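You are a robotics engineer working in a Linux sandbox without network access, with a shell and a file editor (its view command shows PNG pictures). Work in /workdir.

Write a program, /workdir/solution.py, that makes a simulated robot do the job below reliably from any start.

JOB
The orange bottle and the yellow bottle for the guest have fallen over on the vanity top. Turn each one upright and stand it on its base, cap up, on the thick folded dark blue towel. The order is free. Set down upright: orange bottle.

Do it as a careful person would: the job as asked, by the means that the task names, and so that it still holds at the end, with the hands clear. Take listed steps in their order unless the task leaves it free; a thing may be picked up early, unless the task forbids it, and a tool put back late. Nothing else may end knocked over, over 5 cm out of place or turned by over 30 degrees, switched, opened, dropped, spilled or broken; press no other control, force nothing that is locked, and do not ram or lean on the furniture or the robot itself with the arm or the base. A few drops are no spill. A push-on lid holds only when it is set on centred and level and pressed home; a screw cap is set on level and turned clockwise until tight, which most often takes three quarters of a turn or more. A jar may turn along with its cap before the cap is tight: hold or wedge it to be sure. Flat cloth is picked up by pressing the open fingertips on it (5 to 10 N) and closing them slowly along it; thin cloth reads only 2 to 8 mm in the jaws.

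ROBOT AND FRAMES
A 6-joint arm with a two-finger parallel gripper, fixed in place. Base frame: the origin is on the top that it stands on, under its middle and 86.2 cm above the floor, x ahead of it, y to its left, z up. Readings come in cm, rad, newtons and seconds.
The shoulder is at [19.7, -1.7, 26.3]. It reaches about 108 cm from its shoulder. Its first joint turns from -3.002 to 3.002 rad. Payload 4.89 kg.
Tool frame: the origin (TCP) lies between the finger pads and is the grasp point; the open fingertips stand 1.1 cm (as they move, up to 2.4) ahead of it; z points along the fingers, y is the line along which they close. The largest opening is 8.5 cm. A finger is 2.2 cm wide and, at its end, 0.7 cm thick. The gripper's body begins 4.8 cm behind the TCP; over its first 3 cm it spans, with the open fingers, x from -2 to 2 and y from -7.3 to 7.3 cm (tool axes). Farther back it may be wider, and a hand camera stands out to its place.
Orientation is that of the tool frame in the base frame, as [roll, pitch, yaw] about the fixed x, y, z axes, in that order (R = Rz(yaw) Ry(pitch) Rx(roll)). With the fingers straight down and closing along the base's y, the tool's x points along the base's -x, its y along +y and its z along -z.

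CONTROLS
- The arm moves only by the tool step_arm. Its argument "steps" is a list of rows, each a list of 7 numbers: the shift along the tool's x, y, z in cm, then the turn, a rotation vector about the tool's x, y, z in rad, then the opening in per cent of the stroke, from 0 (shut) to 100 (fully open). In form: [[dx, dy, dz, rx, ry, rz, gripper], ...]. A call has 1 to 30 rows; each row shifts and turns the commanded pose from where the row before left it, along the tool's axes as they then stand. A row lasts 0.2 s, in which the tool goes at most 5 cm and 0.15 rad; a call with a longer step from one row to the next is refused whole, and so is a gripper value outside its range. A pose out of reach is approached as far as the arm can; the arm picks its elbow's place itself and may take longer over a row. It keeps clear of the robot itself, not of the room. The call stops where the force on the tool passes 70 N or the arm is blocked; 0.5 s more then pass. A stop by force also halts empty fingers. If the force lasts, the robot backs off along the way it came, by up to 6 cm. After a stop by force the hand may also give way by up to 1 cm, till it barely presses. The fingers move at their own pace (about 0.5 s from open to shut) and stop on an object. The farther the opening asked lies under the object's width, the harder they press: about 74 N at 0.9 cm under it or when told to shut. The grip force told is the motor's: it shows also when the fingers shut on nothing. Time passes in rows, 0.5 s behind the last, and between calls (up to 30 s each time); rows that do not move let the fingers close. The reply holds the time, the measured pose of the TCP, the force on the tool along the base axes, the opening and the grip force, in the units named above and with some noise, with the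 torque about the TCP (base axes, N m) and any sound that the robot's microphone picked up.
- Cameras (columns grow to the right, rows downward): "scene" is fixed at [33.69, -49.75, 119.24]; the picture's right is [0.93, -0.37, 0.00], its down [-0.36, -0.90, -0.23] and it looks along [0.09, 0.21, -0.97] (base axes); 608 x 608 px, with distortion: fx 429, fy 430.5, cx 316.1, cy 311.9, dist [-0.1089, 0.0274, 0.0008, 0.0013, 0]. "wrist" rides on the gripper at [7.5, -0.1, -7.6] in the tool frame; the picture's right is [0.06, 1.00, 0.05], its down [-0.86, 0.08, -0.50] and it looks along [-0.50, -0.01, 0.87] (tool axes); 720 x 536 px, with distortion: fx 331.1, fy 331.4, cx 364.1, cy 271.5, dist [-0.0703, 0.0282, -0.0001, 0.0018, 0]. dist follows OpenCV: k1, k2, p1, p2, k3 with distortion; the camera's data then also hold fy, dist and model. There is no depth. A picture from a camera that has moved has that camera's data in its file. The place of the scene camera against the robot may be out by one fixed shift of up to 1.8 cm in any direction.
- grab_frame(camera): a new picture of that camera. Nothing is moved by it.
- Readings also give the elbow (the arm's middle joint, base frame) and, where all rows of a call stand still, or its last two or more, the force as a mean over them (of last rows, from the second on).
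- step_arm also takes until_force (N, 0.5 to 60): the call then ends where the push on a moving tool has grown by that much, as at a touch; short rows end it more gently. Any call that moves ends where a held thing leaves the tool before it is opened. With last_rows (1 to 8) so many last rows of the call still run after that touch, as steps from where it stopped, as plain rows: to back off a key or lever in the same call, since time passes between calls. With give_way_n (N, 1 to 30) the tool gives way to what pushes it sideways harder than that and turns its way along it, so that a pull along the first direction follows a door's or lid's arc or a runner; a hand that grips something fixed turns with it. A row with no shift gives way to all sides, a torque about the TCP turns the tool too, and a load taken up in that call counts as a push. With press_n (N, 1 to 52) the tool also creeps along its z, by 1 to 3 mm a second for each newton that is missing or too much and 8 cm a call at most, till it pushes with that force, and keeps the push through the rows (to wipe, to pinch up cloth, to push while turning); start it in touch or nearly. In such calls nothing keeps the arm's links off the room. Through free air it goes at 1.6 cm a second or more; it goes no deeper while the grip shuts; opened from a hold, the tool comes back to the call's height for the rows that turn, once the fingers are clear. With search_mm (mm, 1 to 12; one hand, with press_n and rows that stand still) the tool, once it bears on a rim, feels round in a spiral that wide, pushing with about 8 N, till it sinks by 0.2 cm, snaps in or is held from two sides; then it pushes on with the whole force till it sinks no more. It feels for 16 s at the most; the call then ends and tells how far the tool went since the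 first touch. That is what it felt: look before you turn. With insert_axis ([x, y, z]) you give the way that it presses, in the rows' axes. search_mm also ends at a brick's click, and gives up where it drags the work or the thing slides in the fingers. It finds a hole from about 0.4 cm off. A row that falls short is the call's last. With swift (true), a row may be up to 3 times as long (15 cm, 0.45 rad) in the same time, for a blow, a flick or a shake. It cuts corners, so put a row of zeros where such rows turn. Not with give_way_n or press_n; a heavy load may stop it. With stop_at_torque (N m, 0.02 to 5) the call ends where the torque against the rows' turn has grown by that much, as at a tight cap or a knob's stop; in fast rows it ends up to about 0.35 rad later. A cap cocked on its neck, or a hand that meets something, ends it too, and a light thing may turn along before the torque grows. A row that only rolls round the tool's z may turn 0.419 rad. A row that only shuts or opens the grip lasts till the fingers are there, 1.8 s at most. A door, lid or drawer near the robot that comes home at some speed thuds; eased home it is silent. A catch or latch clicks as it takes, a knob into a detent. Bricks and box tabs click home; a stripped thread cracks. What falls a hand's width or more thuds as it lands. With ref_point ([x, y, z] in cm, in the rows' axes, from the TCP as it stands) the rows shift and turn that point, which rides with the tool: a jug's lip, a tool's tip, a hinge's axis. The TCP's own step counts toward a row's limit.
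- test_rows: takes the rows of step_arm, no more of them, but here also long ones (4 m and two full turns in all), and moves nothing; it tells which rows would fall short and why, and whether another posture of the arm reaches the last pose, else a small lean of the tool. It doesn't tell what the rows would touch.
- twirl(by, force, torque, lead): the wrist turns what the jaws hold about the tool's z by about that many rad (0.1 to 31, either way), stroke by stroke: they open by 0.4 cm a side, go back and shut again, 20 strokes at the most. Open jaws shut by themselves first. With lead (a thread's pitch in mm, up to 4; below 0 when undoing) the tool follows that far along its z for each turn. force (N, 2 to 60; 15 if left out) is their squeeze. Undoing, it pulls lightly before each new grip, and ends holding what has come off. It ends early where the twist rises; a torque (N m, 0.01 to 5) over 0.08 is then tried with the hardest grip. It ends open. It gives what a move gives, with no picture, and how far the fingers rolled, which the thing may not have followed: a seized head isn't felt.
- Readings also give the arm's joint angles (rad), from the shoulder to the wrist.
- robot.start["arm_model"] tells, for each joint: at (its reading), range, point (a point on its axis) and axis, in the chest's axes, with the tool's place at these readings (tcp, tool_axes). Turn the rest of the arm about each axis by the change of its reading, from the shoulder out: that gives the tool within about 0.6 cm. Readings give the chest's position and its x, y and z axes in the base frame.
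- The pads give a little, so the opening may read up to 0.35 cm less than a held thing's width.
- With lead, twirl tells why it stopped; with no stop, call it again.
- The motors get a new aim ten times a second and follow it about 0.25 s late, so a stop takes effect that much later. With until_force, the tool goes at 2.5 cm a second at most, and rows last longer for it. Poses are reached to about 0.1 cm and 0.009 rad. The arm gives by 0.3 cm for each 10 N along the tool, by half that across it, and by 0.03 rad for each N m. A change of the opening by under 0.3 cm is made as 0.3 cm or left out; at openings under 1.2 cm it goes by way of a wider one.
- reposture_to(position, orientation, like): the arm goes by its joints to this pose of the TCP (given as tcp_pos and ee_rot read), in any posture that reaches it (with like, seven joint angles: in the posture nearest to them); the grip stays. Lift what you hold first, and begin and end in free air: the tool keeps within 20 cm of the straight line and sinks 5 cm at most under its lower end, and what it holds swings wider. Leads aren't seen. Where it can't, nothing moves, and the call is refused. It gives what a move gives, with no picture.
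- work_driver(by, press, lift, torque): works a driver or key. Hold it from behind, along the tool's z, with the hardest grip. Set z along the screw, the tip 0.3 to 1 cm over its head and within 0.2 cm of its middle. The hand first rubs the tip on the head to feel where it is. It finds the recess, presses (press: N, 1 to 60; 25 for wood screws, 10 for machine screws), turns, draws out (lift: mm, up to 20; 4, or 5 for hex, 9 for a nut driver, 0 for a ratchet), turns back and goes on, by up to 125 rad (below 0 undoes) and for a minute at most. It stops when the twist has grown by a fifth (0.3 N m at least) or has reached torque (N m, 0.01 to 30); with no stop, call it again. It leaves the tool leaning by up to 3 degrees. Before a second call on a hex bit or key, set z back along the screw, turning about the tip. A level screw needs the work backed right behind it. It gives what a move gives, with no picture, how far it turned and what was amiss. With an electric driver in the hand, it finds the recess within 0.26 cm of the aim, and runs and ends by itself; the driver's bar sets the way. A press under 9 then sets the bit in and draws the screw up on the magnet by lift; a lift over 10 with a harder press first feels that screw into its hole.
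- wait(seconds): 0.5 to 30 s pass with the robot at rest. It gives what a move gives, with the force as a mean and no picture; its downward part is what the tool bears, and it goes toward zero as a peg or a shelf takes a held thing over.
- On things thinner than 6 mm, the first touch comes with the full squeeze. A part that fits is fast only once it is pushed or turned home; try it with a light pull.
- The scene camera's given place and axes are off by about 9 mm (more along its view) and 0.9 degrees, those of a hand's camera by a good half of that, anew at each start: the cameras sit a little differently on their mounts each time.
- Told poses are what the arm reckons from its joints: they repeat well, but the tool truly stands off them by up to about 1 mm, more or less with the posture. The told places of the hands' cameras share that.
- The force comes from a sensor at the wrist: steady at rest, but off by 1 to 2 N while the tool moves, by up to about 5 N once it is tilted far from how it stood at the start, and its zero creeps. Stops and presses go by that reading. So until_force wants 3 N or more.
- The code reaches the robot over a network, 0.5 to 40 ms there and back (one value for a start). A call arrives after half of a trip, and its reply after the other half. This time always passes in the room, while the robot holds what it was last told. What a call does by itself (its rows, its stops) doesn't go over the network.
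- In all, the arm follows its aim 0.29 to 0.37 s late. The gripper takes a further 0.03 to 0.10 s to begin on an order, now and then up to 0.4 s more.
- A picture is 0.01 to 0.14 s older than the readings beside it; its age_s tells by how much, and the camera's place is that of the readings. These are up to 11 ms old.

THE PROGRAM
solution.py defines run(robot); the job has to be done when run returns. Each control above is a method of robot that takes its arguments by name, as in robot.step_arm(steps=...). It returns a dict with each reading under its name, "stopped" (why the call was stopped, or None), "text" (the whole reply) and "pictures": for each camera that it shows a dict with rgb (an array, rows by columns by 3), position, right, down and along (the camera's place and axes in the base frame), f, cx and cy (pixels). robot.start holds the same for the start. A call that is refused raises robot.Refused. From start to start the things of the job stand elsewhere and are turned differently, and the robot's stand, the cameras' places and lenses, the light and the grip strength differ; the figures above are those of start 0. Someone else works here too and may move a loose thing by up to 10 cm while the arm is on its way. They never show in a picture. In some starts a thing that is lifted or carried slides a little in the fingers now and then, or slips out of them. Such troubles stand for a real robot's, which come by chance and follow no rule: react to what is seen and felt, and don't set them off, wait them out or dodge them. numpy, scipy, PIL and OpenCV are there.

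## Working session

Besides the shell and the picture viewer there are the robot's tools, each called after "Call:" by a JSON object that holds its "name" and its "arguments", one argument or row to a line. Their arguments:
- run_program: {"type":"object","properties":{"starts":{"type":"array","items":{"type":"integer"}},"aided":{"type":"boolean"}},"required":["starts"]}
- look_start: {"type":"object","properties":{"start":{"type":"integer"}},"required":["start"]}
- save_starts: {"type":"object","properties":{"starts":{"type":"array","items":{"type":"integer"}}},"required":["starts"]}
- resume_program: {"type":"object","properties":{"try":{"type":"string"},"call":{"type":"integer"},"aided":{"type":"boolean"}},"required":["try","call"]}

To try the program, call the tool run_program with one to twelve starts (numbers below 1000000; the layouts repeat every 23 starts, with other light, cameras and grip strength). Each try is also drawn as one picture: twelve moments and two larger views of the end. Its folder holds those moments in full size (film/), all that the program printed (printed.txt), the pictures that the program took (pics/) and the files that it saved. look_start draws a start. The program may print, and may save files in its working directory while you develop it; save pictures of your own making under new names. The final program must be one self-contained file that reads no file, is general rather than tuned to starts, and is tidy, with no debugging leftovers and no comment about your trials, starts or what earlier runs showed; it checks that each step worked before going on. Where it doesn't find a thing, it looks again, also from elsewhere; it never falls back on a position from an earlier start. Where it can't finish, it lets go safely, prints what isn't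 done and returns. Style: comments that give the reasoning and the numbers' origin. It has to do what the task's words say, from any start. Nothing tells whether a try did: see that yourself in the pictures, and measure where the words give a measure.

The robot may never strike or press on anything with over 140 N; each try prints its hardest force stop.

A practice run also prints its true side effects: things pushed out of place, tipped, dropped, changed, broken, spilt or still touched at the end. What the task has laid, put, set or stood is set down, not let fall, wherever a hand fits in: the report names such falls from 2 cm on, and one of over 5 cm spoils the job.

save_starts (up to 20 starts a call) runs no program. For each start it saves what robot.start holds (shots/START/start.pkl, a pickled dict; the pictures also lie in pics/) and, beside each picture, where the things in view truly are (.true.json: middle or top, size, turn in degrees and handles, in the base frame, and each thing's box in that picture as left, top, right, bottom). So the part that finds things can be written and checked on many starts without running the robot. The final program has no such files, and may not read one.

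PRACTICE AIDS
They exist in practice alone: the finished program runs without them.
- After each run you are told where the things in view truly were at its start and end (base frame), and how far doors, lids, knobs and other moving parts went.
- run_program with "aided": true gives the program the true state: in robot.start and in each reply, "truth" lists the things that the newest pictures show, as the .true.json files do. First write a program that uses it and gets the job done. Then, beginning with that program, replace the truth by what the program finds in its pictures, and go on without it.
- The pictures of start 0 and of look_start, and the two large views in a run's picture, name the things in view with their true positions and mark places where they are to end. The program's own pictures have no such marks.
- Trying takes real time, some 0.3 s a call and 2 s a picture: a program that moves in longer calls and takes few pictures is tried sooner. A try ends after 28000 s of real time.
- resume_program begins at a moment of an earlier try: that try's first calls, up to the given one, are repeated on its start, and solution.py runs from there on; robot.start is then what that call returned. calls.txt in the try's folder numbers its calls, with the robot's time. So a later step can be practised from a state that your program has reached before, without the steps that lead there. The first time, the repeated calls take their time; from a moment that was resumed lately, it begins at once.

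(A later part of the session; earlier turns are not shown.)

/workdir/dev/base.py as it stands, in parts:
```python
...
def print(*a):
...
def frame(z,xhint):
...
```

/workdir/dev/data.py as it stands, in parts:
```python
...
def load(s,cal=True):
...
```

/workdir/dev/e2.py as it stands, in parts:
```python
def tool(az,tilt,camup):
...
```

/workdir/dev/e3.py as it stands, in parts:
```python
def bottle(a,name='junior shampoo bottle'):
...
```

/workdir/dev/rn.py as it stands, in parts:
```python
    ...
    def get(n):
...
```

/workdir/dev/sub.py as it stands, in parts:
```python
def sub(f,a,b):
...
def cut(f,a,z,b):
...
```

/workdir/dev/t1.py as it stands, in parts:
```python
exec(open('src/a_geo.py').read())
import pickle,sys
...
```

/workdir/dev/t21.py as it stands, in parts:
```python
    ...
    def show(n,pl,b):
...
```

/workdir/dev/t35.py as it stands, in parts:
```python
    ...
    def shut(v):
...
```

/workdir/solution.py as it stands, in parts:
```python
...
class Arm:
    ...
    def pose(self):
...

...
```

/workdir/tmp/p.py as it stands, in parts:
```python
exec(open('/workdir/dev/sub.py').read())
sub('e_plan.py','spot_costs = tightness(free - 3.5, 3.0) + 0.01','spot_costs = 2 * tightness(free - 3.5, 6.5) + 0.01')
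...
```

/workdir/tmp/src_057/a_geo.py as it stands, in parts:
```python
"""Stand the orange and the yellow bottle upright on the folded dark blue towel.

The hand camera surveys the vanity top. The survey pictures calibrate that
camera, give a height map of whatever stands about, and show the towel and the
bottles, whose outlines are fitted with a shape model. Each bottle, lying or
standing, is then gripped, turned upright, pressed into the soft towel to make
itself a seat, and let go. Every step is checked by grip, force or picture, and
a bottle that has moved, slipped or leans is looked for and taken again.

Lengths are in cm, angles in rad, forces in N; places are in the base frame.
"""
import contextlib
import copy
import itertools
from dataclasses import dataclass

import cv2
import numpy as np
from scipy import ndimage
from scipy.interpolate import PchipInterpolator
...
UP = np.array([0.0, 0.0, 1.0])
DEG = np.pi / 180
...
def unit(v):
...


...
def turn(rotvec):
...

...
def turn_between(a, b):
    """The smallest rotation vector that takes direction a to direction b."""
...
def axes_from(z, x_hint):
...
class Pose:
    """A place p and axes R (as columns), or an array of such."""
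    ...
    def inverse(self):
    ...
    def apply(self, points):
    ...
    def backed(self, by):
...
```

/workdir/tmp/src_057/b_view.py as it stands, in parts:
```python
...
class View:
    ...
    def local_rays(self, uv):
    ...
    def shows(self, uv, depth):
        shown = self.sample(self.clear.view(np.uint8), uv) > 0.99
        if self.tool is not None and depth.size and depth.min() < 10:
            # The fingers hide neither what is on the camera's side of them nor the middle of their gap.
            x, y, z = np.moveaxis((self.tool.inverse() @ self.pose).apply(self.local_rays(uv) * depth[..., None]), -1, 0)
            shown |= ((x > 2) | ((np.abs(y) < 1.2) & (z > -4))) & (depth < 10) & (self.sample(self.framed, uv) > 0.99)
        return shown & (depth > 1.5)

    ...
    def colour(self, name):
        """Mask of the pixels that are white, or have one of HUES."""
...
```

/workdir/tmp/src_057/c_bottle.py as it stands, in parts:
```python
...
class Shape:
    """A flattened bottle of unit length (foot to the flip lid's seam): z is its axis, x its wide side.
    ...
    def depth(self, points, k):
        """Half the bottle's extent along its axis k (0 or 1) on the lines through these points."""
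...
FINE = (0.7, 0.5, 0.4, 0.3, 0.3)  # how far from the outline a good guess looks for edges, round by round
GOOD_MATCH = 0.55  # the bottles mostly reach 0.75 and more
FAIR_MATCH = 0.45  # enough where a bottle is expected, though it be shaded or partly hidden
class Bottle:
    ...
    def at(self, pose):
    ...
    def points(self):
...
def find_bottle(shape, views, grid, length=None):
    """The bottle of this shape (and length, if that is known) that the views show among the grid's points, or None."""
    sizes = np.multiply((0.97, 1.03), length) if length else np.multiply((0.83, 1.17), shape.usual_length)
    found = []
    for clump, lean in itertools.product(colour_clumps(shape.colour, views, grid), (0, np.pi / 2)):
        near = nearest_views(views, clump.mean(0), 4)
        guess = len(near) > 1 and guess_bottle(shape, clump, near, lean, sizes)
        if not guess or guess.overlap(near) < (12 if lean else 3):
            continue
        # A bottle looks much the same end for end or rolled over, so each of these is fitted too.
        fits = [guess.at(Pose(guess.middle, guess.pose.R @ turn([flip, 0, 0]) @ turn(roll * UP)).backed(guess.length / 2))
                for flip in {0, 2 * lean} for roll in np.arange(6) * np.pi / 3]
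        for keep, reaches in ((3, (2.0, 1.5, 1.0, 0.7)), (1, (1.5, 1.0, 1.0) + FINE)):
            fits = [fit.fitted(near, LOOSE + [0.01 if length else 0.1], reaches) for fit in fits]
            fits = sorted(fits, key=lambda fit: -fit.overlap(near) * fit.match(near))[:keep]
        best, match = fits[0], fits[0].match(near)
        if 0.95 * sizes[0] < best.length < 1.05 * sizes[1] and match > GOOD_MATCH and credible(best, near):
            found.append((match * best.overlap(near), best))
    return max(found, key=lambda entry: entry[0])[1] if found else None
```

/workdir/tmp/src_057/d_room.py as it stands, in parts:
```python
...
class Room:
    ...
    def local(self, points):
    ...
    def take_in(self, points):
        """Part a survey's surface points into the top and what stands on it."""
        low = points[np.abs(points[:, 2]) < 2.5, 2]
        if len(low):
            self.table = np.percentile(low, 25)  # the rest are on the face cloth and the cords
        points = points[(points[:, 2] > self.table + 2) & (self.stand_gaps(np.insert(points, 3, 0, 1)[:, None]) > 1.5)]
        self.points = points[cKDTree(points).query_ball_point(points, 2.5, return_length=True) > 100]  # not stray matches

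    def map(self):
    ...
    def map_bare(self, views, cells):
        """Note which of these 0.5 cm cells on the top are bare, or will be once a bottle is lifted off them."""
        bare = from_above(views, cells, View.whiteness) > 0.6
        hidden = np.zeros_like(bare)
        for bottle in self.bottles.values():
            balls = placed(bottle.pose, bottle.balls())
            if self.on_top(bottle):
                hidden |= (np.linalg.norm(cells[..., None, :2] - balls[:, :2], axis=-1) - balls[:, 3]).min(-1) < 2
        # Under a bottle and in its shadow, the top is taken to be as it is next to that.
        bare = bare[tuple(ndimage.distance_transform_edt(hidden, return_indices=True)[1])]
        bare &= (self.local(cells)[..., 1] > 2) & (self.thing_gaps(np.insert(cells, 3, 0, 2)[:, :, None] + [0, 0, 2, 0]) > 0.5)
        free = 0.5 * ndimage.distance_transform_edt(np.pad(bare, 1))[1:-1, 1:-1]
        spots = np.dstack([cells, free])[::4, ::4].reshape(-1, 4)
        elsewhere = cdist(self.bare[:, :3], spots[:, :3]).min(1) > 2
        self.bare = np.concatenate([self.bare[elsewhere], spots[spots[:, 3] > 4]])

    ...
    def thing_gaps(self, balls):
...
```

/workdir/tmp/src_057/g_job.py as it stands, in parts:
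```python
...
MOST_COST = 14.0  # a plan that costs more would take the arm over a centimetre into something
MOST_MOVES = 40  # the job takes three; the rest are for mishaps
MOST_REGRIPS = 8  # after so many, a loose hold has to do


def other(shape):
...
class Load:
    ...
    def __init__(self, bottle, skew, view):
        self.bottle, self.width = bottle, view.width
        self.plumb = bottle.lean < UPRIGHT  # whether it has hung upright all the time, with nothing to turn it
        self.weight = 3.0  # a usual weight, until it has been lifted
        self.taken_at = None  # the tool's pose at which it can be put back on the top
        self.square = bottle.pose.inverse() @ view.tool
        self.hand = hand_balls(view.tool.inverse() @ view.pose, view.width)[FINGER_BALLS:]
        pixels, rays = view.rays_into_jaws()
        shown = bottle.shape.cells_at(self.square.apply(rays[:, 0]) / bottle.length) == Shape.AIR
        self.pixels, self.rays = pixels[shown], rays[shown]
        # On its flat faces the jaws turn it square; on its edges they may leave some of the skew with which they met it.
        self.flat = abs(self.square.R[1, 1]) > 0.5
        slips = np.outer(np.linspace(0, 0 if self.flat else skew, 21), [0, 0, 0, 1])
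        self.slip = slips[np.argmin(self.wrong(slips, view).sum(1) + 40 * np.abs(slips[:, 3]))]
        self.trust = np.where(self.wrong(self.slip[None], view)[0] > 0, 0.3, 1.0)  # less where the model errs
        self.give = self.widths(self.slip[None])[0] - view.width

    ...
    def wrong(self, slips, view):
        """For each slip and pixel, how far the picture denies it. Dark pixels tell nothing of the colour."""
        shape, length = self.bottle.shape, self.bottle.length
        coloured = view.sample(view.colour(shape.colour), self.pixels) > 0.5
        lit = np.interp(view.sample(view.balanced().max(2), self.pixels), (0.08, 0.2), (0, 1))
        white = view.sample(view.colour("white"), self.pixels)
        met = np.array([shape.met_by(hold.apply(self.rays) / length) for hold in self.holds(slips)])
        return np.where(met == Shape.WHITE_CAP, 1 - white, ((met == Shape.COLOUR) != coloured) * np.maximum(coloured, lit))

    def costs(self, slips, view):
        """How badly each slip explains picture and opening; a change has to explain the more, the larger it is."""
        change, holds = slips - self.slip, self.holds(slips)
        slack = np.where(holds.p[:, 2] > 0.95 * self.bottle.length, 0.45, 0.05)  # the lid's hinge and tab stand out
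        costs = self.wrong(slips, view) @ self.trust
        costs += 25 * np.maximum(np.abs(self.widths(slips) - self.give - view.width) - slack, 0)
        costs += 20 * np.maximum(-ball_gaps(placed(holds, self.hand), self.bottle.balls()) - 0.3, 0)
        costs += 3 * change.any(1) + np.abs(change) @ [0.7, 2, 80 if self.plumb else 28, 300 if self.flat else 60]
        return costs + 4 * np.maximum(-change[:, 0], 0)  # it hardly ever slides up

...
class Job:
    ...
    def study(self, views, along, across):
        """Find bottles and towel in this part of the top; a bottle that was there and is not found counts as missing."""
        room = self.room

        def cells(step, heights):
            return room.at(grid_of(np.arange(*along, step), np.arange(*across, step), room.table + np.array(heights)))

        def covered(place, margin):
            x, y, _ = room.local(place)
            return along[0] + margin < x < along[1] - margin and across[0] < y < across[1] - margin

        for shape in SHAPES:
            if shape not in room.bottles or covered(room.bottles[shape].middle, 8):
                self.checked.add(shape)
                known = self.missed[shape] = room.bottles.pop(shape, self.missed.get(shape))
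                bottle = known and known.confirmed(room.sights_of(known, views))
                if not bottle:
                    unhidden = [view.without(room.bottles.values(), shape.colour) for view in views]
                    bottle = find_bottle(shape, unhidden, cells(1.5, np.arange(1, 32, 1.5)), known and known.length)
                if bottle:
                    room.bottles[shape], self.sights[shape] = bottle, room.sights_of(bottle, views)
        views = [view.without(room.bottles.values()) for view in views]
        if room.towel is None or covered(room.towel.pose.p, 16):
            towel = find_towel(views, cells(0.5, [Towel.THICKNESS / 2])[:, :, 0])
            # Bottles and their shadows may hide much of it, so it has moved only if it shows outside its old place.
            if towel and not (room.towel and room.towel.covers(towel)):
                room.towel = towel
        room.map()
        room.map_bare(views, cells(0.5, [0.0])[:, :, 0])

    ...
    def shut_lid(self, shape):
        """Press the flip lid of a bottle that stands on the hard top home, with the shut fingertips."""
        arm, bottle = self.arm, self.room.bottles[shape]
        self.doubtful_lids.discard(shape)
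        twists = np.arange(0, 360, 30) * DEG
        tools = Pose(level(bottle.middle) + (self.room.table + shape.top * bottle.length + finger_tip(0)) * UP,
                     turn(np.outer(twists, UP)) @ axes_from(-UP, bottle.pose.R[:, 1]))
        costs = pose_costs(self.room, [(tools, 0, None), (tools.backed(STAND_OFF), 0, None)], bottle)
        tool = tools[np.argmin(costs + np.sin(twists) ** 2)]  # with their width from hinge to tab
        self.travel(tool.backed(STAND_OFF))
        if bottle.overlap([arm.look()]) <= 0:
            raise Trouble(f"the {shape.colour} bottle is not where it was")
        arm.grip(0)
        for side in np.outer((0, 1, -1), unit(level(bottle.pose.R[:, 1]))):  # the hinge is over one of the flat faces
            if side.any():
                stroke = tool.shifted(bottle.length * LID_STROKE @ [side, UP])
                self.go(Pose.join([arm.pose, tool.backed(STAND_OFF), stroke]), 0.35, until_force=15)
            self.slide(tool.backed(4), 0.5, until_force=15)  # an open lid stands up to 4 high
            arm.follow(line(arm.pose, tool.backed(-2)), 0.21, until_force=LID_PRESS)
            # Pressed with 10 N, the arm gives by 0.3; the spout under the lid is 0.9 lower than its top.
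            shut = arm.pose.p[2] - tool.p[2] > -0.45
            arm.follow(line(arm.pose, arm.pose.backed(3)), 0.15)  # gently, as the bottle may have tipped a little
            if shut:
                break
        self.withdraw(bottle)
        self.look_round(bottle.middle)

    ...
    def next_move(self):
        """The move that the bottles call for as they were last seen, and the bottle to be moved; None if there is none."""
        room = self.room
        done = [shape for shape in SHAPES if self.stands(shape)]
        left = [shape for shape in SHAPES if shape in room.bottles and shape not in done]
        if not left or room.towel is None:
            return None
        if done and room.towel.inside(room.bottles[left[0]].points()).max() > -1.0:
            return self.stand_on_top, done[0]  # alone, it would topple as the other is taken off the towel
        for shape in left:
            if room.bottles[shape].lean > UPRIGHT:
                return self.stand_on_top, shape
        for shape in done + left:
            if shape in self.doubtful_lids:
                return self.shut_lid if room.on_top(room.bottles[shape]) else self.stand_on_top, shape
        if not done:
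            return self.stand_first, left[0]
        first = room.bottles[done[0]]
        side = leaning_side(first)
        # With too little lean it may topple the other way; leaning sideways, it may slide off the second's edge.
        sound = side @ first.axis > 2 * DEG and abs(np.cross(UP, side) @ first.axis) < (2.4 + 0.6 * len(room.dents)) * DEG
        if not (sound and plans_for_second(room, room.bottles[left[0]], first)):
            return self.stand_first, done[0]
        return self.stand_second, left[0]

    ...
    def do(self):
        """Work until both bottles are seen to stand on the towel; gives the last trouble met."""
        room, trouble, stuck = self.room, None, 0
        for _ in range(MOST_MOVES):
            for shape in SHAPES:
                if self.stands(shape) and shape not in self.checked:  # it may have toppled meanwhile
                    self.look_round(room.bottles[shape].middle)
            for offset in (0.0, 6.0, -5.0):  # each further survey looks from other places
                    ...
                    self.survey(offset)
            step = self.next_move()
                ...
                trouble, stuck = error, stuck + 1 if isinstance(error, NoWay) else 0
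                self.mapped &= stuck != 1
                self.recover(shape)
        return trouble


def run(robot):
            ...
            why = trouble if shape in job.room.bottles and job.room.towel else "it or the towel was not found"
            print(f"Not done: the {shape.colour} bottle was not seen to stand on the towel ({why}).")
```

```bash
cd /workdir && cat src/e_plan.py; cat dev/sub.py; cat dev/hook.py
```

```text
# ---------------------------------------------------------------- planning

STAND_OFF = 8.0  # the hand comes and goes along its z by this much, which frees the fingers from a bottle
LIFT = 4.0  # a bottle goes straight up by this much before it is carried off
HOVER = 6.5  # and arrives this far over its place, which allows for a slide of 4 cm in the fingers
SINK = 2.6  # how far a bottle sinks into the towel by its weight, as measured by touch
DETOUR = 4.5  # the cost of laying a bottle elsewhere before standing it up; a gap that shrinks to a touch costs 1
LEAN = 5 * DEG  # the first bottle is stood with this much lean, so that it can only settle against the second
NUDGE = 0.3  # the second is then tipped toward it by this much at the shoulder, so that they share the lean


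@dataclass
class Grip:
    cost: float
    take: Pose  # the tool's pose for gripping
    lift: np.ndarray  # the shift that then frees the bottle
    hold: Pose  # the tool's pose in the bottle's frame once the jaws have squared it
    width: float


def roomy(width):
    """The opening at which the fingers pass a bottle of this width freely."""
    return min(OPEN, width + 3.0)


def strain(q):
    """A cost for joints near the end of their range, which would leave no room for corrections."""
    spare = np.minimum(q - JOINT_LOW, JOINT_HIGH - q)
    return (np.maximum(1 - spare / 0.3, 0) ** 2).sum(1)


def pose_costs(room, stages, bottle=None):
    """For alternatives that each pass through these stages (poses, opening, hold): their cost, infinite if out of reach."""
    joints = [joints_for(poses, 0.04) for poses, _, _ in stages]
    sound = np.all([np.abs(q - joints[0]).max(1) < 1.0 for q in joints], axis=0)
    costs = np.full(len(sound), np.inf)
    if sound.any():
        costs[sound] = np.max([room.crowding(q[sound], width, bottle, hold) + strain(q[sound])
                               for q, (_, width, hold) in zip(joints, stages)], axis=0)
    return costs


def watch_pose(room, eye, target, twist=0.0):
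    """A tool pose from which the hand camera sees the target, as near to this eye and twist as it can be."""
    easy = room.at([50, 18, 55])
    poses, costs = [], []
    for pull, more in itertools.product(np.linspace(0, 1, 15), (0, 0.4, -0.4, 0.8, -0.8)):
        place = eye + pull * (easy - eye)
        out = unit(level(place - HUB))
        R = turn(turn_between(-UP, unit(target - place))) @ axes_from(-UP, turn(UP * (twist + more)) @ np.cross(UP, out))
        poses.append(Pose(place, R @ turn([-8 * DEG, 0, 0])))  # aimed low, as the fingers hide the picture's foot
        costs.append(2 * pull + 0.5 * abs(more))
    tools = Pose.join(poses) @ room.camera.inverse()
    return tools[np.argmin(costs + 3 * pose_costs(room, [(tools, OPEN, None)]))]


def holds_for(bottle, face, tilt, height, short, camera):
    """The tool's poses in a bottle's frame, for arrays of these choices.

    The hand comes from one of the four sides (0 and 2: it then grips the flat
    faces), tilted toward the cap, at a height on the bottle, stopping a little
    short of its axis, with the camera toward the cap (1) or the foot (-1).
    """
    toward, cos, sin = heading(face * 90 * DEG), np.cos(tilt)[:, None], np.sin(tilt)[:, None]
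    z, x = -cos * toward - sin * UP, camera[:, None] * (cos * UP - sin * toward)
    return Pose(np.outer(height * bottle.length, UP) + short[:, None] * toward, np.stack([x, np.cross(z, x), z], -1))


def palm_gaps(bottle, holds):
    """For tool poses in a bottle's frame, its gap to the palm, which is 4 wide and begins 4.8 behind the TCP."""
    points = holds.inverse().apply(bottle.shape.rings[:, ::12].reshape(-1, 3) * bottle.length)
    return np.where(np.abs(points[..., 0]) < 2, points[..., 2], np.inf).min(-1) + 4.8


def way_out(room, bottle):
    """The shift that lifts a bottle clear: straight up, but out from under the robot's plate if need be."""
    distance, way = grid_of(np.arange(0, 15, 2), np.arange(0, 360, 20) * DEG).reshape(-1, 2).T
    shifts = distance[:, None] * heading(way)
    low, high = (placed(bottle.pose.shifted(shifts + rise * UP), bottle.balls()) for rise in (1, LIFT + 2))
    if room.stand_gaps(high[0]) > 0.7:
        return LIFT * UP
    costs = 0.03 * distance + tightness(room.stand_gaps(high), 2.0) + tightness(room.thing_gaps(low), 3.0)
    return shifts[costs.argmin()] + LIFT * UP


def grips_for(room, bottle, faces=(0, 1, 2, 3), tilts=range(0, 56, 5), more_heights=()):
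    """The best few ways to grip a bottle by its body, as it lies or stands."""
    lying = bottle.lean > 45 * DEG
    frame = bottle.pose
    if lying:  # a slight roll is left to the jaws, so that both fingertips stay off the table
        up = frame.R.T @ UP
        roll = (np.arctan2(up[1], up[0]) + 45 * DEG) % (90 * DEG) - 45 * DEG
        frame = frame @ Pose(np.zeros(3), turn(UP * np.clip(roll, -12 * DEG, 12 * DEG)))
    # A lying bottle that is too wide for the jaws is taken by its neck.
    heights = (0.34, 0.42, 0.48, 0.54, 0.6, 0.68, 0.92) if lying else (0.56, 0.62, 0.67, 0.72)
    face, tilt, height, short, camera = grid_of(faces, np.multiply(tilts, DEG), heights + more_heights,
                                                np.arange(-0.8, 1.7, 0.4), (1, -1)).reshape(-1, 5).T
    holds = holds_for(bottle, face, tilt, height, short, camera)
    broad = face.round() % 2 == 1
    widths = np.where(broad, *bottle.widths(height * bottle.length))
    palm = palm_gaps(bottle, holds)
    rest = ball_gaps(placed(holds, hand_balls(room.camera, OPEN)[FINGER_BALLS + PALM_BALLS:]), bottle.balls())
    lens = ball_gaps(placed(holds, np.array([[*room.camera.p, 0]])), bottle.balls())
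    costs = tightness(rest, 1.0) + tightness(lens, NEAREST + 1.5) + 2 * np.maximum(widths - 7.0, 0)
    costs += 20 * (face - face.round()) ** 2
    if lying:  # near its centre of mass
        costs += 12 * (height - 0.42) ** 2 + 3 * broad * np.abs(height - 0.42) + 0.3 * (height < 0.4)
        costs += 0.2 * short ** 2 + tightness(palm, 1.3)
    else:  # by its flat faces, high enough to hang plumb, deep in the hand, and so that the camera sees past the cap
        costs += 30 * (height - 0.67) ** 2 + broad + 0.12 * (short + 0.8) ** 2 + 0.5 * (camera < 0) + 2 * tilt ** 2
    usable = np.nonzero((palm > 0.4) & (rest > 0.2) & (widths < OPEN - 0.35))[0]

    # Where the wrist cannot meet the bottle squarely, the hand comes askew and the jaws turn the bottle.
    k, skew = (a.ravel() for a in np.meshgrid(usable, np.array([0, 6, -6, 12, -12, 24, -24, 36, -36]) * DEG))
    square = frame @ holds[k]
    takes = Pose(square.p, turn(np.outer(skew, UP)) @ square.R)
    costs = costs[k] + (1 + broad[k]) * (np.abs(skew) / (14 * DEG if lying else 22 * DEG)) ** 1.5
    tips = (takes.p + finger_tip(widths[k])[:, None] * takes.R[:, :, 2])[:, 2]
    tips -= 1.1 * np.abs(takes.R[:, 2, 0]) + (widths[k] / 2 + 0.7) * np.abs(takes.R[:, 2, 1])
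    costs += tightness(tips - room.table, 0.7)
    sound = (costs < 6) & (takes.R[:, 2, 2] < (-0.5 if lying else 0.1))
    k, takes, costs = k[sound], takes[sound], costs[sound]
    if not len(k):
        return []
    lift = way_out(room, bottle)
    costs += pose_costs(room, [(poses, OPEN, None) for poses in
                               (takes, takes.backed(STAND_OFF), takes.shifted(lift))], bottle)
    grips = {}
    for i in np.argsort(costs)[:np.isfinite(costs).sum()]:
        kind = face[k[i]], round(tilt[k[i]] / DEG) // 10, camera[k[i]], height[k[i]] < 0.3
        if kind not in grips and len(grips) < 10:
            grips[kind] = Grip(costs[i], takes[i], lift, holds[k[i]], widths[k[i]])
    return list(grips.values())


def arrival(tools):
    """Where the hand ends its way with a bottle that it is to set down at these tool poses: higher, and a little short."""
    return tools.shifted((SINK + HOVER) * UP - 4 * unit(level(tools.R[..., 2])))


def stand_costs(room, bottle, grip, stands):
    """What it costs to bring the gripped bottle to each of these standing poses, and to leave it there."""
    tools = stands @ grip.hold
    return pose_costs(room, [(tools.shifted(-UP), roomy(grip.width), None), (arrival(tools), grip.width, grip.hold),
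                             (tools.backed(STAND_OFF), roomy(grip.width), None)], bottle)


def plate_costs(room, bottle, stands):
    """A cost for standing a bottle close to the robot's plate, which may reach out over the towel."""
    return 3 * tightness(box_gaps(placed(stands, bottle.balls()), *room.STAND[0]) - 0.5, 1.5)


def ranked(room, bottle, options):
    """From (grip, standing poses, further costs), the (cost, grip, standing pose) within reach, the best first."""
    plans = []
    for grip, stands, costs in options:
        costs = costs + grip.cost + stand_costs(room, bottle, grip, stands) + plate_costs(room, bottle, stands)
        order = np.argsort(costs)[:np.isfinite(costs).sum()]
        sectors = np.arctan2(stands.R[order, 1, 0], stands.R[order, 0, 0]) // (20 * DEG)  # the best for each heading
        plans += [(costs[k], grip, stands[k]) for k in order[np.unique(sectors, return_index=True)[1]]]
    return sorted(plans, key=lambda plan: plan[0])


def bare_spots(room, bottle):
    """The best few places on the bare top near a bottle, and their costs."""
    spots, free = room.bare[:, :3], room.bare[:, 3]

    def distances(place):
        return np.linalg.norm(level(spots - place), axis=1)

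    costs = 2 * tightness(free - 3.5, 6.5) + 0.01 * distances(bottle.on_axis(0.42))
    costs += 0.03 * np.maximum(np.abs(distances(HUB) - 55) - 15, 0)  # within easy reach
    costs += tightness(-room.towel.inside(spots) - 4, 4.0)
    costs += 0.04 * np.maximum(bottle.length - room.local(spots)[:, 1], 0)  # not to topple off the top
    for other in room.bottles.values():
        costs += (other.shape is not bottle.shape) * tightness(distances(other.middle) - 10, 6.0)
    chosen = []
    for k in np.argsort(costs):
        if len(chosen) < 8 and np.all(np.linalg.norm(spots[chosen] - spots[k], axis=1) > 5):
            chosen.append(k)
    return spots[chosen], costs[chosen]


def taking_costs(room, bottle, poses, *choices):
    """What it will cost to take a bottle from each of these poses, by the best of these choices for holds_for."""
    return np.min([pose_costs(room, [(takes, OPEN, None), (takes.backed(STAND_OFF), OPEN, None)], bottle)
                   for takes in (poses @ hold for hold in holds_for(bottle, *grid_of(*choices).reshape(-1, 5).T))], 0)


def plans_for_top(room, bottle, grips):
    """Ways to stand a bottle on the bare top nearby, turned so that it can then be taken by its flat faces."""
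    spots, costs = bare_spots(room, bottle)
    yaws = turn(np.outer(np.arange(0, 360, 12) * DEG, UP))
    stands = Pose.join([Pose(spots[:, None], yaws)])
    costs = np.repeat(costs, len(yaws)) + taking_costs(room, bottle, stands, (0, 2), [5 * DEG], [0.67], [-0.8], [1])
    return ranked(room, bottle, [(grip, stands, costs) for grip in grips])


def plans_for_laying(room, bottle, detour):
    """Ways to lay a bottle on the bare top, for where no grip with which it could be stood up is within reach."""
    spots, spot_costs = bare_spots(room, bottle)
    yaws = turn(np.outer(np.arange(0, 360, 20) * DEG, UP))
    options = []
    faces = np.add.outer(range(4), np.arange(-20, 21, 10) / 90).ravel()  # the hand may also come a little from the side
    for grip in grips_for(room, bottle, faces, range(-50, 51, 10), (0.22,)):
        face = round(np.arctan2(*-grip.hold.R[1::-1, 2]) / (90 * DEG))  # this one stays on top
        level_axes = axes_from(heading(face * 90 * DEG), UP).T
        middles = spots + bottle.widths(0.6 * bottle.length)[face % 2] / 2 * UP
        rests = Pose.join([Pose(middles[:, None], yaws @ level_axes)]).backed(bottle.length / 2)
        costs = detour + np.repeat(spot_costs, len(yaws))
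        costs += np.minimum(taking_costs(room, bottle, rests, [face], [40 * DEG], [0.45], [0.8], (1, -1)), 3)
        for ends in (rests.p, rests.backed(-bottle.length).p):
            costs += 0.3 * np.maximum(4 - room.within_bare(ends), 0)
        options.append((grip, rests, costs))
    return ranked(room, bottle, options)


def facing(grip, ways):
    """The axes of an upright bottle for which the gripping hand is on the side of each of these headings."""
    return turn(np.outer(ways - np.arctan2(*-grip.hold.R[1::-1, 2]), UP))


def leaning_side(bottle):
    """The level direction of the flat face toward which a standing bottle leans."""
    side = unit(level(bottle.pose.R[:, 1]))
    return side if side @ bottle.axis > 0 else -side


def plans_for_second(room, bottle, first):
    """Ways to stand a bottle with its narrow edge under the first one's lean, the hand on its far side."""
    side = leaning_side(first)
    askew = np.arange(-24, 25, 8) * DEG
    options = []
    for grip in grips_for(room, bottle, (0, 2)):
        stands = Pose.join([beside(first, bottle, R) for R in facing(grip, np.arctan2(side[1], side[0]) + askew)])
        costs = (askew / (25 * DEG)) ** 2 + tightness(room.towel.inside(stands.p) - 3, 2.0)
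        options.append((grip, stands, costs + 3 * grip.hold.R[2, 2] ** 2))  # a slanting palm steadies it less exactly
    return [plan for plan in ranked(room, bottle, options) if room.towel.inside(plan[2].p) > 2.5]


def plans_for_first(room, bottle, second):
    """Ways to stand the first bottle on the towel, leaning toward a place to which the second can be brought."""
    grips, second_grips = grips_for(room, bottle, (0, 2)), grips_for(room, second, (0, 2))
    if not second_grips:
        return []
    towel = room.towel
    u, v, slant = grid_of(np.arange(-5, 6) * towel.half[0] / 8.5, np.arange(-4, 5) * towel.half[1] / 6,
                          np.arange(0, 360, 11.25) * DEG).reshape(-1, 3).T
    way = slant + turn_vector(towel.pose.R)[2]
    feet = towel.pose.apply(np.column_stack([u, v, -SINK + 0 * u]))
    apart = (0.12 * bottle.length + 0.2 * second.length + 1) * heading(way)  # half a thickness, half a width, the lean
    middles, second_feet = feet + apart / 2, feet + apart
    leaning = turn(LEAN * np.cross(UP, heading(way)))
    costs = 3 * tightness(towel.inside(feet) - 3, 5.0) + 3 * tightness(towel.inside(second_feet) - 3, 5.0)
    # The towel bears the pair most evenly across its middle, on a diagonal.
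    costs += 3 * np.cos(2 * slant) ** 2 + 0.2 * np.linalg.norm(level(middles - towel.pose.p), axis=1)
    costs += plate_costs(room, second, Pose(second_feet, turn(np.outer(way, UP))))
    costs += 0.03 * np.maximum(5 - room.local(middles + 25 * heading(way))[:, 1], 0)  # not to topple off the top
    for dent in room.dents:  # where it did not stand well before
        costs += tightness(np.linalg.norm(level(feet - dent), axis=1), 4.0)
    crosswise = Pose(feet, leaning @ turn(np.outer(way + 90 * DEG, UP)))
    best = np.argsort(costs + plate_costs(room, bottle, crosswise))[:500]
    way, feet, second_feet, leaning, costs = (a[best] for a in (way, feet, second_feet, leaning, costs))
    then = copy.copy(room)
    then.bottles = {}
    costs += np.min([grip.cost + stand_costs(then, second, grip, Pose(second_feet, facing(grip, way)))
                     for grip in second_grips], axis=0)
    return ranked(room, bottle, [(grip, Pose(feet, leaning @ facing(grip, way + hand)), costs)
                                 for grip in grips for hand in (90 * DEG, -90 * DEG)])


def beside(first, bottle, axes, rise=0.0):
    """The pose with these axes in which a bottle just clears the leaning first one, its foot higher by rise."""
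    side = leaning_side(first)
    own, theirs = bottle.at(Pose(np.zeros(3), axes)).points(), first.points() - first.pose.p
    own_heights, their_heights = own[:, :, 2].mean(1) + rise, theirs[:, :, 2].mean(1)
    lid = 0.4 * (their_heights > 0.9 * first.length)  # the lid's hinge and thumb tab stand out
    distance = ((theirs @ side).max(1) + lid
                + np.interp(their_heights, own_heights, (own @ -side).max(1), left=-9, right=-9)).max()
    # Its edge is to meet the middle of the first one's shoulder.
    ring = own[len(own) // 2]
    aside = level(first.on_axis(0.6) - first.pose.p - ring[np.argmin(ring @ side)])
    # The gap closes as its foot meets the towel, which then begins to give under the first bottle.
    gap = np.interp(rise, (0, SINK + 1, SINK + HOVER), (-0.1, 0.15, 0.8))
    return Pose(first.pose.p + rise * UP + aside + (distance + gap - aside @ side) * side, axes)


def line(start, goal, ease=np.linspace(0, 1, 21)[:, None]):
    return Pose(start.p + ease * (goal.p - start.p), start.R @ turn(ease * turn_vector(start.R.T @ goal.R)))


def reachable(path):
    """As much of a path as the arm can follow."""
    return path[np.minimum(np.arange(len(path)), np.isfinite(joints_for(path[1:])[:, 0]).cumprod().sum())]


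def route(room, start, goal, width, bottle=None, hold=None):
    """The best of several arched paths between two tool poses: cost, path and its crowding; None if all would touch.

    The tool goes straight and turns either way round, or goes as the joints take it.
    """
    t = np.linspace(0, 1, 81)[:, None]
    ease = 3 * t ** 2 - 2 * t ** 3
    spare = np.minimum(0.5 * t - 0.15, 0)  # the arm may begin at the very end of its reach
    ends = joints_for(Pose.join([start, goal]), spare[[0, -1]])
    if np.isnan(ends).any():
        return None
    pointer = UP if hold is None else hold.R.T @ UP  # what is tipped no more than needed: the bottle, or the tool
    swing = turn_between(start.R @ pointer, goal.R @ pointer)
    twist = turn_vector(start.R.T @ turn(-swing) @ goal.R) @ pointer
    ways = [Pose(start.p + ease * (goal.p - start.p), turn(ease * swing) @ start.R @ turn(ease * angle * pointer))
            for angle in (twist, twist - np.copysign(2 * np.pi, twist))]
    ways.append(poses_at(ends[0] + ease * (ends[1] - ends[0])))
    least, best = np.inf, None
    for way, arch, aside in itertools.product(ways, (0, 7, 14, 22, 32, 44), (0, 16, -16)):
        path = way.shifted(3 * t * (1 - t) * arch * UP + 3 * ease * (1 - ease) * aside * room.vanity.R[:, 1])
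        q = joints_for(path, spare)
        steps = np.abs(np.diff(q, axis=0)).max(1)
        cost = 0.006 * (arch + abs(aside)) + 0.05 * steps.sum()
        if not (steps.max() < 0.25 and cost < least):
            continue
        crowding = room.crowding(q, width, bottle, hold) + tightness(path.p[:, 2] - room.table - 2.5, 3.0)
        # However tight the ends are, the path has to leave that behind within a few centimetres.
        near_ends = np.maximum(1 - cdist(path.p, path.p[[0, -1]]) / 6, 0)
        excess = (crowding - (near_ends * crowding[[0, -1]]).max(1)).max()
        cost += 2 * excess + 2 * crowding.mean() + 0.3 * strain(q).max()
        if hold is not None:  # should the bottle slip, it is to land on the bare top, not on the floor or on a thing
            cost += 0.05 * np.maximum(10 - room.local(path.p)[:, 1], 0).mean()
            caps = placed(path @ hold.inverse(), bottle.balls())[:, -1]
            cost += 0.3 * np.clip(3 - room.within_bare(caps), 0, 5).mean()
            leans = np.arccos(np.clip((path.R @ pointer)[:, 2], -1, 1))
            cost += 3 * (leans.max() - leans[[0, -1]].max())  # tipped, it may turn in the fingers
        if cost < least and excess < 2.5:
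            least, best = cost, (cost, path, crowding)
    return best
def sub(f,a,b):
    f='/workdir/'+('' if '/' in f else 'src/')+f;s=open(f).read(); assert s.count(a)==1,(f,s.count(a),a); open(f,'w').write(s.replace(a,b,1))
def cut(f,a,z,b):
    "replace from the start of a up to (not including) z"
    f='/workdir/'+('' if '/' in f else 'src/')+f;s=open(f).read(); i=s.index(a); j=s.index(z,i) if z else len(s); open(f,'w').write(s[:i]+b+s[j:])


# ======================= DEV HOOK =======================
import pickle, time, traceback, functools
_LOG=open('log.txt','w'); _T={}; _N=[0]; _S={'t':0,'calls':0}
np.set_printoptions(precision=2,suppress=True,linewidth=200)
def log(*a):
    _LOG.write('%6.1f '%_S['t']+' '.join('%.2f'%x if isinstance(x,(float,np.floating)) else str(x) for x in a)+'\n');_LOG.flush()
def _true(shape):
    name='shower gel bottle' if shape.colour=='orange' else 'junior shampoo bottle'
    if name not in _T or name+' flip lid' not in _T: return None
    b=_T[name];l=_T[name+' flip lid'];c=np.array(b['centre']);z=unit(np.array(l['centre'])-c)
    if b['_n']!=l['_n']: return None
    return Bottle(shape,Pose(c-z*b['size'][2]/2,axes_from(z,np.array(l['axis']))),b['size'][2])
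def _f(v,d=1): return '('+','.join('%.*f'%(d,x) for x in v)+')'
def _bd(b):
    if b is None: return 'None'
    s='%s%s lean %.1f L %.1f'%(b.shape.colour[0],_f(b.middle,0),b.lean/DEG,b.length);t=_true(b.shape);R=b.pose.R
    if t: s+=' | err%s ax%s yaw%.0f true%s L %.1f'%(_f((b.middle-t.middle)@R),_f(((b.axis-t.axis)@R)[:2]/DEG),np.degrees(np.arctan((t.pose.R[:,0]@R[:,1])/(t.pose.R[:,0]@R[:,0]))),_f((t.axis@axes_from(UP,R[:,0]+1e-6))[:2]/DEG) if t.lean<.5 else '%.0f'%(t.lean/DEG),t.length)
    else:
        t=_T.get('shower gel bottle' if b.shape.colour=='orange' else 'junior shampoo bottle')
        if t: s+=' | err%s truetilt %s'%(_f((b.middle-t['centre'])@R),t.get('tilt'))
    return s
def _hd(hold,b): return 'tilt%.1f h%.3f s%.2f cam%+.0f'%(np.degrees(np.arcsin(-hold.R[2,2])),hold.p[2]/b.length,-hold.p[:2]@unit(hold.R[:2,2]),np.sign(hold.R[2,0]))
class _Robot:
    def __init__(s,r): s.r=r;s.start=r.start;s.Refused=r.Refused;s.last=r.start
    def __getattr__(s,name):
        def f(**kw):
            r=getattr(s.r,name)(**kw);_S['calls']+=1
            if 't' in r: _S['t']=r['t']
            if 'tcp_pos' in r: s.last=r
            for t in r.get('truth') or []: _T[t['name']]=dict(t,_n=_S['calls'])
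            if name=='grab_frame':
                pickle.dump(dict(r,reading={k:v for k,v in s.last.items() if k not in('pictures','truth')}),open('snap%03d.pkl'%_N[0],'wb'));log('    snap',_N[0],kw['camera']);_N[0]+=1
            elif name=='test_rows': log('    test',r.get('would fall short'),'|',r['text'][:60])
            else: log('    #%d'%_S['calls'],name,len(kw.get('steps',[])),{k:v for k,v in kw.items() if k!='steps'} or '',r['tcp_pos'],'F',r.get('mean force',r['ft_force']),'w',r['gripper_width'],r['finger_force'],'q',np.array(r['joint angles'])[[0,1,3,4,5,6]],' '.join('%s%s'%(t['name'][0],t.get('tilt')) for t in r.get('truth') or [] if t['name'] in('shower gel bottle','junior shampoo bottle')),r['stopped'] or '',*[(k,r[k]) for k in r if 'sound' in k or 'hear' in k])
            return r
        return f
def _wrap(cls,name,after):
    f=getattr(cls,name)
    def g(self,*a,**k):
        t0=time.process_time()
        try: r=f(self,*a,**k)
        except Exception as e:
            log('!!',name,repr(e));raise
        try: log(name,*['(%.0fs)'%(time.process_time()-t0)]*(time.process_time()-t0>1.5),*after(self,r,*a))
        except Exception as e: log('HOOK',name,repr(e))
        return r
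    setattr(cls,name,g)
def _state(j):
    r=j.room;tw=r.towel
    pickle.dump(dict(seat=(j.arm.seat.p,j.arm.seat.R),vanity=(r.vanity.p,r.vanity.R),side=r.side,camera=(r.camera.p,r.camera.R),table=r.table,towel=tw and (tw.pose.p,tw.pose.R,tw.half,tw.blue),bottles=[(b.pose.p,b.pose.R,b.length) if b else None for b in map(r.bottles.get,(ORANGE,YELLOW))],bare=r.bare,points=r.points),open('room%03d.pkl'%_N[0],'wb'))
    return ['table',r.table,'towel',tw and _f(tw.pose.p)+_f(2*tw.half),_T.get('folded hand towel',{}).get('centre'),*['\n         '+_bd(r.bottles.get(s)) for s in SHAPES]]
_wrap(Job,'survey',lambda j,r,*a:_state(j));_wrap(Job,'look_round',lambda j,r,*a:_state(j))
_wrap(Job,'choose',lambda j,r,b,*a:['cost',r[0].cost,_hd(r[0].hold,b),'w',r[0].width,'uv',j.room.towel.pose.inverse().apply(r[1].p)[:2],'yaw',np.degrees(np.arctan2(*(j.room.towel.pose.R.T@r[1].R[:,0])[1::-1]))])
_wrap(Job,'confirm',lambda j,r,*a:[_bd(r)])
_wrap(Job,'check_hold',lambda j,r,*a:['in_hand','slip'+_f((j.load.slip*[1,1,57.3,57.3])[:3+(abs(j.load.slip[3])>.01)]+0),_hd(j.load.hold,j.load.bottle),_bd(j.load.held_by(j.arm.pose))])
_wrap(Job,'close_on',lambda j,r,*a:[_hd(r.hold,r.bottle),_bd(r.bottle)])
for _n in('stand_on_top','stand_first','stand_second','put_down','recover','shut_lid'): _wrap(Job,_n,lambda j,r,*a:['DONE'])
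_run=run
def run(robot):
    try: _run(_Robot(robot))
    except Exception: log(traceback.format_exc());print(traceback.format_exc()[-300:])
```

```bash
cd /workdir && for d in runs/05[4-7]_*; do f=$(find $d -name log.txt | head -1); [ -n "$f" ] && { n=$(grep -c "until_force': 45" $f); m=$(grep -c "shut_lid" $f); [ $m -gt 0 ] && echo $d presses $n shut_lid $m $(grep "!! shut_lid" $f | cut -c1-120); }; done; awk 'length>120{print FILENAME":"FNR": "length}' src/*.py; grep -n "doubtful_lids" src/*.py dev/hook.py
```

```text
runs/054_start2024 presses 3 shut_lid 1
runs/055_start1032 presses 1 shut_lid 1
runs/055_start2361 presses 2 shut_lid 1
runs/055_start3008 presses 3 shut_lid 3
runs/056_start1032 presses 8 shut_lid 4
runs/056_start3011 presses 1 shut_lid 1
runs/056_start3012 presses 1 shut_lid 1
runs/056_start3014 presses 3 shut_lid 1
runs/057_start3017 presses 2 shut_lid 2
runs/057_start3018 presses 3 shut_lid 1
runs/057_start3026 presses 4 shut_lid 2
src/b_view.py:110: 121
src/c_bottle.py:329: 122
src/d_room.py:186: 122
src/d_room.py:214: 127
src/e_plan.py:35: 124
src/e_plan.py:52: 121
src/e_plan.py:139: 123
src/g_job.py:39: 121
src/g_job.py:79: 123
src/g_job.py:192: 121
src/g_job.py:514: 123
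src/g_job.py:533: 122
src/g_job.py:118:        self.doubtful_lids = set()  # the shapes whose flip lid has slid past a pad, which may have caught its thumb tab
src/g_job.py:312:                self.doubtful_lids.add(load.bottle.shape)
src/g_job.py:324:            self.doubtful_lids.add(self.load.bottle.shape)
src/g_job.py:448:        self.doubtful_lids.discard(shape)
src/g_job.py:526:            if shape in self.doubtful_lids:
```

```bash
cd /workdir && cat > tmp/tidy.py <<'EOF'
exec(open('/workdir/dev/sub.py').read())
cut('a_geo.py','"""Stand the orange','import contextlib','''"""Stand the orange and the yellow bottle upright on the folded dark blue towel.

The hand camera surveys the vanity top. The survey pictures calibrate that
camera, give a height map of whatever stands about, and show the towel and the
bottles, whose outlines are fitted with a shape model.

A lying bottle is first stood on the bare top, where it can be gripped anew,
level and by its flat faces. The towel is so soft that a tall, flat bottle left
alone on it topples over a flat face. So the two are stood in a T: the first
leans a little toward the second's narrow edge, and each steadies the other.

Every step is checked by grip, force or picture, and the next move is chosen
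from what was last seen: a bottle that has been moved, has slipped or has
toppled is looked for and taken again, and a flip lid that a finger may have
caught is pressed shut.

Lengths are in cm, angles in rad, forces in N; places are in the base frame.
"""
''')
sub('b_view.py','''            x, y, z = np.moveaxis((self.tool.inverse() @ self.pose).apply(self.local_rays(uv) * depth[..., None]), -1, 0)
''','''            points = (self.tool.inverse() @ self.pose).apply(self.local_rays(uv) * depth[..., None])
            x, y, z = np.moveaxis(points, -1, 0)
''')
sub('c_bottle.py','GOOD_MATCH = 0.55  # the bottles mostly reach 0.75 and more','GOOD_MATCH = 0.55  # the part of its outline that a bottle has to show; glare and shade take about a quarter')
sub('c_bottle.py','''        fits = [guess.at(Pose(guess.middle, guess.pose.R @ turn([flip, 0, 0]) @ turn(roll * UP)).backed(guess.length / 2))
                for flip in {0, 2 * lean} for roll in np.arange(6) * np.pi / 3]
''','''        turns = [turn([flip, 0, 0]) @ turn(roll * UP) for flip in {0, 2 * lean} for roll in np.arange(6) * np.pi / 3]
        fits = [guess.at(Pose(guess.middle, guess.pose.R @ R).backed(guess.length / 2)) for R in turns]
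''')
sub('d_room.py','''        self.points = points[cKDTree(points).query_ball_point(points, 2.5, return_length=True) > 100]  # not stray matches
''','''        neighbours = cKDTree(points).query_ball_point(points, 2.5, return_length=True)
        self.points = points[neighbours > 100]  # stray matches have few
''')
sub('d_room.py','''        bare &= (self.local(cells)[..., 1] > 2) & (self.thing_gaps(np.insert(cells, 3, 0, 2)[:, :, None] + [0, 0, 2, 0]) > 0.5)
''','''        bare &= self.local(cells)[..., 1] > 2  # behind the front edge
        bare &= self.thing_gaps(np.insert(cells + 2 * UP, 3, 0, 2)[:, :, None]) > 0.5  # not a white thing
''')
sub('e_plan.py','''    """For alternatives that each pass through these stages (poses, opening, hold): their cost, infinite if out of reach."""
''','''    """The costs of alternatives that each pass through these stages (poses, opening, hold); inf if out of reach."""
''')
sub('e_plan.py','''        R = turn(turn_between(-UP, unit(target - place))) @ axes_from(-UP, turn(UP * (twist + more)) @ np.cross(UP, out))
''','''        downward = axes_from(-UP, turn(UP * (twist + more)) @ np.cross(UP, out))
        R = turn(turn_between(-UP, unit(target - place))) @ downward
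''')
sub('e_plan.py','''    """Where the hand ends its way with a bottle that it is to set down at these tool poses: higher, and a little short."""
''','''    """Where the hand ends its way with a bottle to be set down at these tool poses: higher, and a little short."""
''')
sub('g_job.py','''        # On its flat faces the jaws turn it square; on its edges they may leave some of the skew with which they met it.
''','''        # On its flat faces the jaws turn it square; on its edges they may leave some of the skew at which they met it.
''')
sub('g_job.py','''        """For each slip and pixel, how far the picture denies it. Dark pixels tell nothing of the colour."""
''','''        """For each slip and pixel, how far the picture denies the colour or white cap that the pixel should show."""
''')
sub('g_job.py','''        return np.where(met == Shape.WHITE_CAP, 1 - white, ((met == Shape.COLOUR) != coloured) * np.maximum(coloured, lit))
''','''        denied = ((met == Shape.COLOUR) != coloured) * np.maximum(coloured, lit)  # dark pixels tell nothing
        return np.where(met == Shape.WHITE_CAP, 1 - white, denied)
''')
sub('g_job.py','# it hardly ever slides up','# its weight draws it down, not up')
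sub('g_job.py','''        """Find bottles and towel in this part of the top; a bottle that was there and is not found counts as missing."""
''','''        """Find bottles and towel in this part of the top; a bottle that was there and is not found is missing."""
''')
sub('g_job.py','''        """The move that the bottles call for as they were last seen, and the bottle to be moved; None if there is none."""
''','''        """The move that the bottles call for as they were last seen, and the bottle to be moved; or None."""
''')
sub('g_job.py','''        # With too little lean it may topple the other way; leaning sideways, it may slide off the second's edge.
        sound = side @ first.axis > 2 * DEG and abs(np.cross(UP, side) @ first.axis) < (2.4 + 0.6 * len(room.dents)) * DEG
''','''        # With too little lean it may topple the other way; leaning sideways, it may slide off the second's edge.
        # The towel gets more uneven with each dent, so a little more is put up with each time.
        forward, sideways = side @ first.axis, abs(np.cross(UP, side) @ first.axis)
        sound = forward > 2 * DEG and sideways < (2.4 + 0.6 * len(room.dents)) * DEG
''')
sub('g_job.py','''                self.mapped &= stuck != 1
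''','''                if stuck == 1:  # what seems to be in the way may be a fault of the map
                    self.mapped = False
''')
# lids stay in doubt until they are felt to be shut
sub('g_job.py','''MOST_REGRIPS = 8  # after so many, a loose hold has to do
''','''MOST_REGRIPS = 8  # after so many, a loose hold has to do
LID_TRIES = 2  # one more than it takes, as the bottle may be moved while the hand is on its way
''')
sub('g_job.py','''        self.doubtful_lids = set()  # the shapes whose flip lid has slid past a pad, which may have caught its thumb tab
''','''        # For each shape whose flip lid has slid past a pad, which may have caught its thumb tab: the tries left at it.
        self.doubtful_lids = {}
''')
sub('g_job.py','''                self.doubtful_lids.add(load.bottle.shape)
''','''                self.doubtful_lids[load.bottle.shape] = LID_TRIES
''')
sub('g_job.py','''            self.doubtful_lids.add(self.load.bottle.shape)
''','''            self.doubtful_lids[self.load.bottle.shape] = LID_TRIES
''')
sub('g_job.py','''        self.doubtful_lids.discard(shape)
''','''        self.doubtful_lids[shape] -= 1
''')
sub('g_job.py','''            if shut:
                break
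''','''            if shut:
                del self.doubtful_lids[shape]
                break
''')
sub('g_job.py','''            if shape in self.doubtful_lids:
''','''            if self.doubtful_lids.get(shape):
''')
sub('g_job.py','''was not seen to stand on the towel ({why}).")
''','''was not seen to stand on the towel ({why}).")
        if shape in job.doubtful_lids:
            print(f"Not done: the {shape.colour} bottle's flip lid may have opened and was not felt to be shut.")
''')
sub('g_job.py','MOST_MOVES = 40  # the job takes three; the rest are for mishaps','MOST_MOVES = 40  # the job takes two for each bottle; the rest are for mishaps')
EOF
python tmp/tidy.py && ./build.sh final && awk 'length>120{print FILENAME":"FNR": "length}' solution.py; python -m pyflakes solution.py 2>&1 | head; grep -n -i -E "start [0-9]|trial|earlier run|debug|truth|pickle|open\(" solution.py; grep -n "print(" solution.py; wc -l solution.py; diff -r tmp/src_057 src | grep -c '^[<>]'; cat dev/t21.py | head -30
```

```text
python3.13: No module named pyflakes
2082:            print(f"Not done: the {shape.colour} bottle was not seen to stand on the towel ({why}).")
2084:            print(f"Not done: the {shape.colour} bottle's flip lid may have opened and was not felt to be shut.")
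2084 solution.py
74
exec(open('dev/rn.py').read())
def getroom(run,k=0):
    d=pickle.load(open(sorted(glob.glob('runs/%s/room*.pkl'%run))[k],'rb'))
    if d['towel'] is None: return getroom(run,k+1)
    r=Room.__new__(Room);r.vanity=Pose(*d['vanity']);r.side=d['side'];r.camera=Pose(*d['camera']);r.table=d['table'];r.dents=[];t=d['towel'];r.towel=Towel(Pose(*t[:2]),*t[2:])
    r.bottles={sh:Bottle(sh,Pose(*b[:2]),b[2]) for sh,b in zip((ORANGE,YELLOW),d['bottles']) if b}
    if 'P' in d: r.take_in(d['P'])
    else: r.points=d['points']
    r.map()
    if 'bare' in d: r.bare=d['bare']
    else:
        get,_=snaps(run);r.bare=np.zeros((0,4));r.map_bare([get(n) for n in range(2,12)],r.at(grid_of(np.arange(-8,122,.5),np.arange(-6,55,.5),[r.table]))[:,:,0])
    return r
def gd(g,b): return 'c%.2f tilt%.0f h%.2f s%.1f cam%+.0f w%.1f'%(g.cost,np.degrees(np.arcsin(-g.hold.R[2,2])),g.hold.p[2]/b.length,-g.hold.p[:2]@unit(g.hold.R[:2,2]),np.sign(g.hold.R[2,0]),g.width)+' pg%.1f'%palm_gaps(b,g.hold)
if __name__=='__main__':
  for run in sys.argv[1:]:
    r=getroom(run);O,Y=r.bottles[ORANGE],r.bottles[YELLOW];t0=time.time();print(run,len(r.bare))
    def show(n,pl,b):
        global t0
        c,g,st=pl[0];print('  ',n,'%.2f'%c,gd(g,b),'uv',r.towel.pose.inverse().apply(st.p)[:2].round(1),*(lambda R:['route',R and '%.2f tight %d'%(R[2].max(),(R[2]>.3).sum())])(route(r,g.take.shifted(g.lift),arrival(st@g.hold),g.width,b,g.hold)));t0=time.time();r.bottles[b.shape]=b.at(st);return b.at(st)
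    O=show('top',plans_for_top(r,O,grips_for(r,O)),O)
    Y=show('1st',plans_for_first(r,Y,O),Y)
    show('2nd',plans_for_second(r,O,Y),O)
```

```bash
cd /workdir && python - <<'EOF'
exec(open('/workdir/dev/sub.py').read())
sub('g_job.py','the job takes two for each bottle; the rest are for mishaps','a bottle takes two at most; the rest are for mishaps')
EOF
./build.sh final && rm -rf tmp/src_058 && cp -r src tmp/src_058 && cp solution.py tmp/solution_058.py && timeout 500 python dev/t21.py 057_start3020 2>&1 | tail -5; cmp solution.py tmp/solution_058.py; tail -45 solution.py
```

```text
057_start3020 401
   top 0.15 c0.05 tilt20 h0.42 s0.4 cam+1 w3.6 pg1.2 uv [-23.5 -10.3] route 0.30 tight 0
   1st 4.58 c1.53 tilt30 h0.67 s-0.8 cam+1 w4.1 pg0.4 uv [0.  2.7] route 0.00 tight 0
   2nd 0.95 c0.06 tilt10 h0.67 s-0.8 cam+1 w3.7 pg1.0 uv [-3.3 -2.3] route 0.05 tight 0
        if self.load:
            with contextlib.suppress(Trouble):
                self.put_down()
        bottle = room.bottles[shape]
        arm.grip(OPEN)
        if np.linalg.norm(arm.pose.p - bottle.middle) < 0.6 * bottle.length:
            arm.follow(reachable(line(arm.pose, arm.pose.backed(STAND_OFF))), 1.0, until_force=15)
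        self.look_round(bottle.middle)

    def do(self):
        """Work until both bottles are seen to stand on the towel; gives the last trouble met."""
        room, trouble, stuck = self.room, None, 0
        for _ in range(MOST_MOVES):
            for shape in SHAPES:
                if self.stands(shape) and shape not in self.checked:  # it may have toppled meanwhile
                    self.look_round(room.bottles[shape].middle)
            for offset in (0.0, 6.0, -5.0):  # each further survey looks from other places
                if not self.mapped or room.towel is None or len(room.bottles) < len(SHAPES):
                    self.survey(offset)
            step = self.next_move()
            if step is None or stuck > 2:
                break
            move, shape = step
            if stuck:  # stood elsewhere and turned, the bottle may be easier to take
                move = self.stand_on_top
            try:
                move(shape)
                stuck = 0
            except Trouble as error:
                trouble, stuck = error, stuck + 1 if isinstance(error, NoWay) else 0
                if stuck == 1:  # what seems to be in the way may be a fault of the map
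                    self.mapped = False
                self.recover(shape)
        return trouble


def run(robot):
    job = Job(robot)
    trouble = job.do()
    for shape in SHAPES:
        if not job.stands(shape):
            why = trouble if shape in job.room.bottles and job.room.towel else "it or the towel was not found"
            print(f"Not done: the {shape.colour} bottle was not seen to stand on the towel ({why}).")
        if shape in job.doubtful_lids:
            print(f"Not done: the {shape.colour} bottle's flip lid may have opened and was not felt to be shut.")
```

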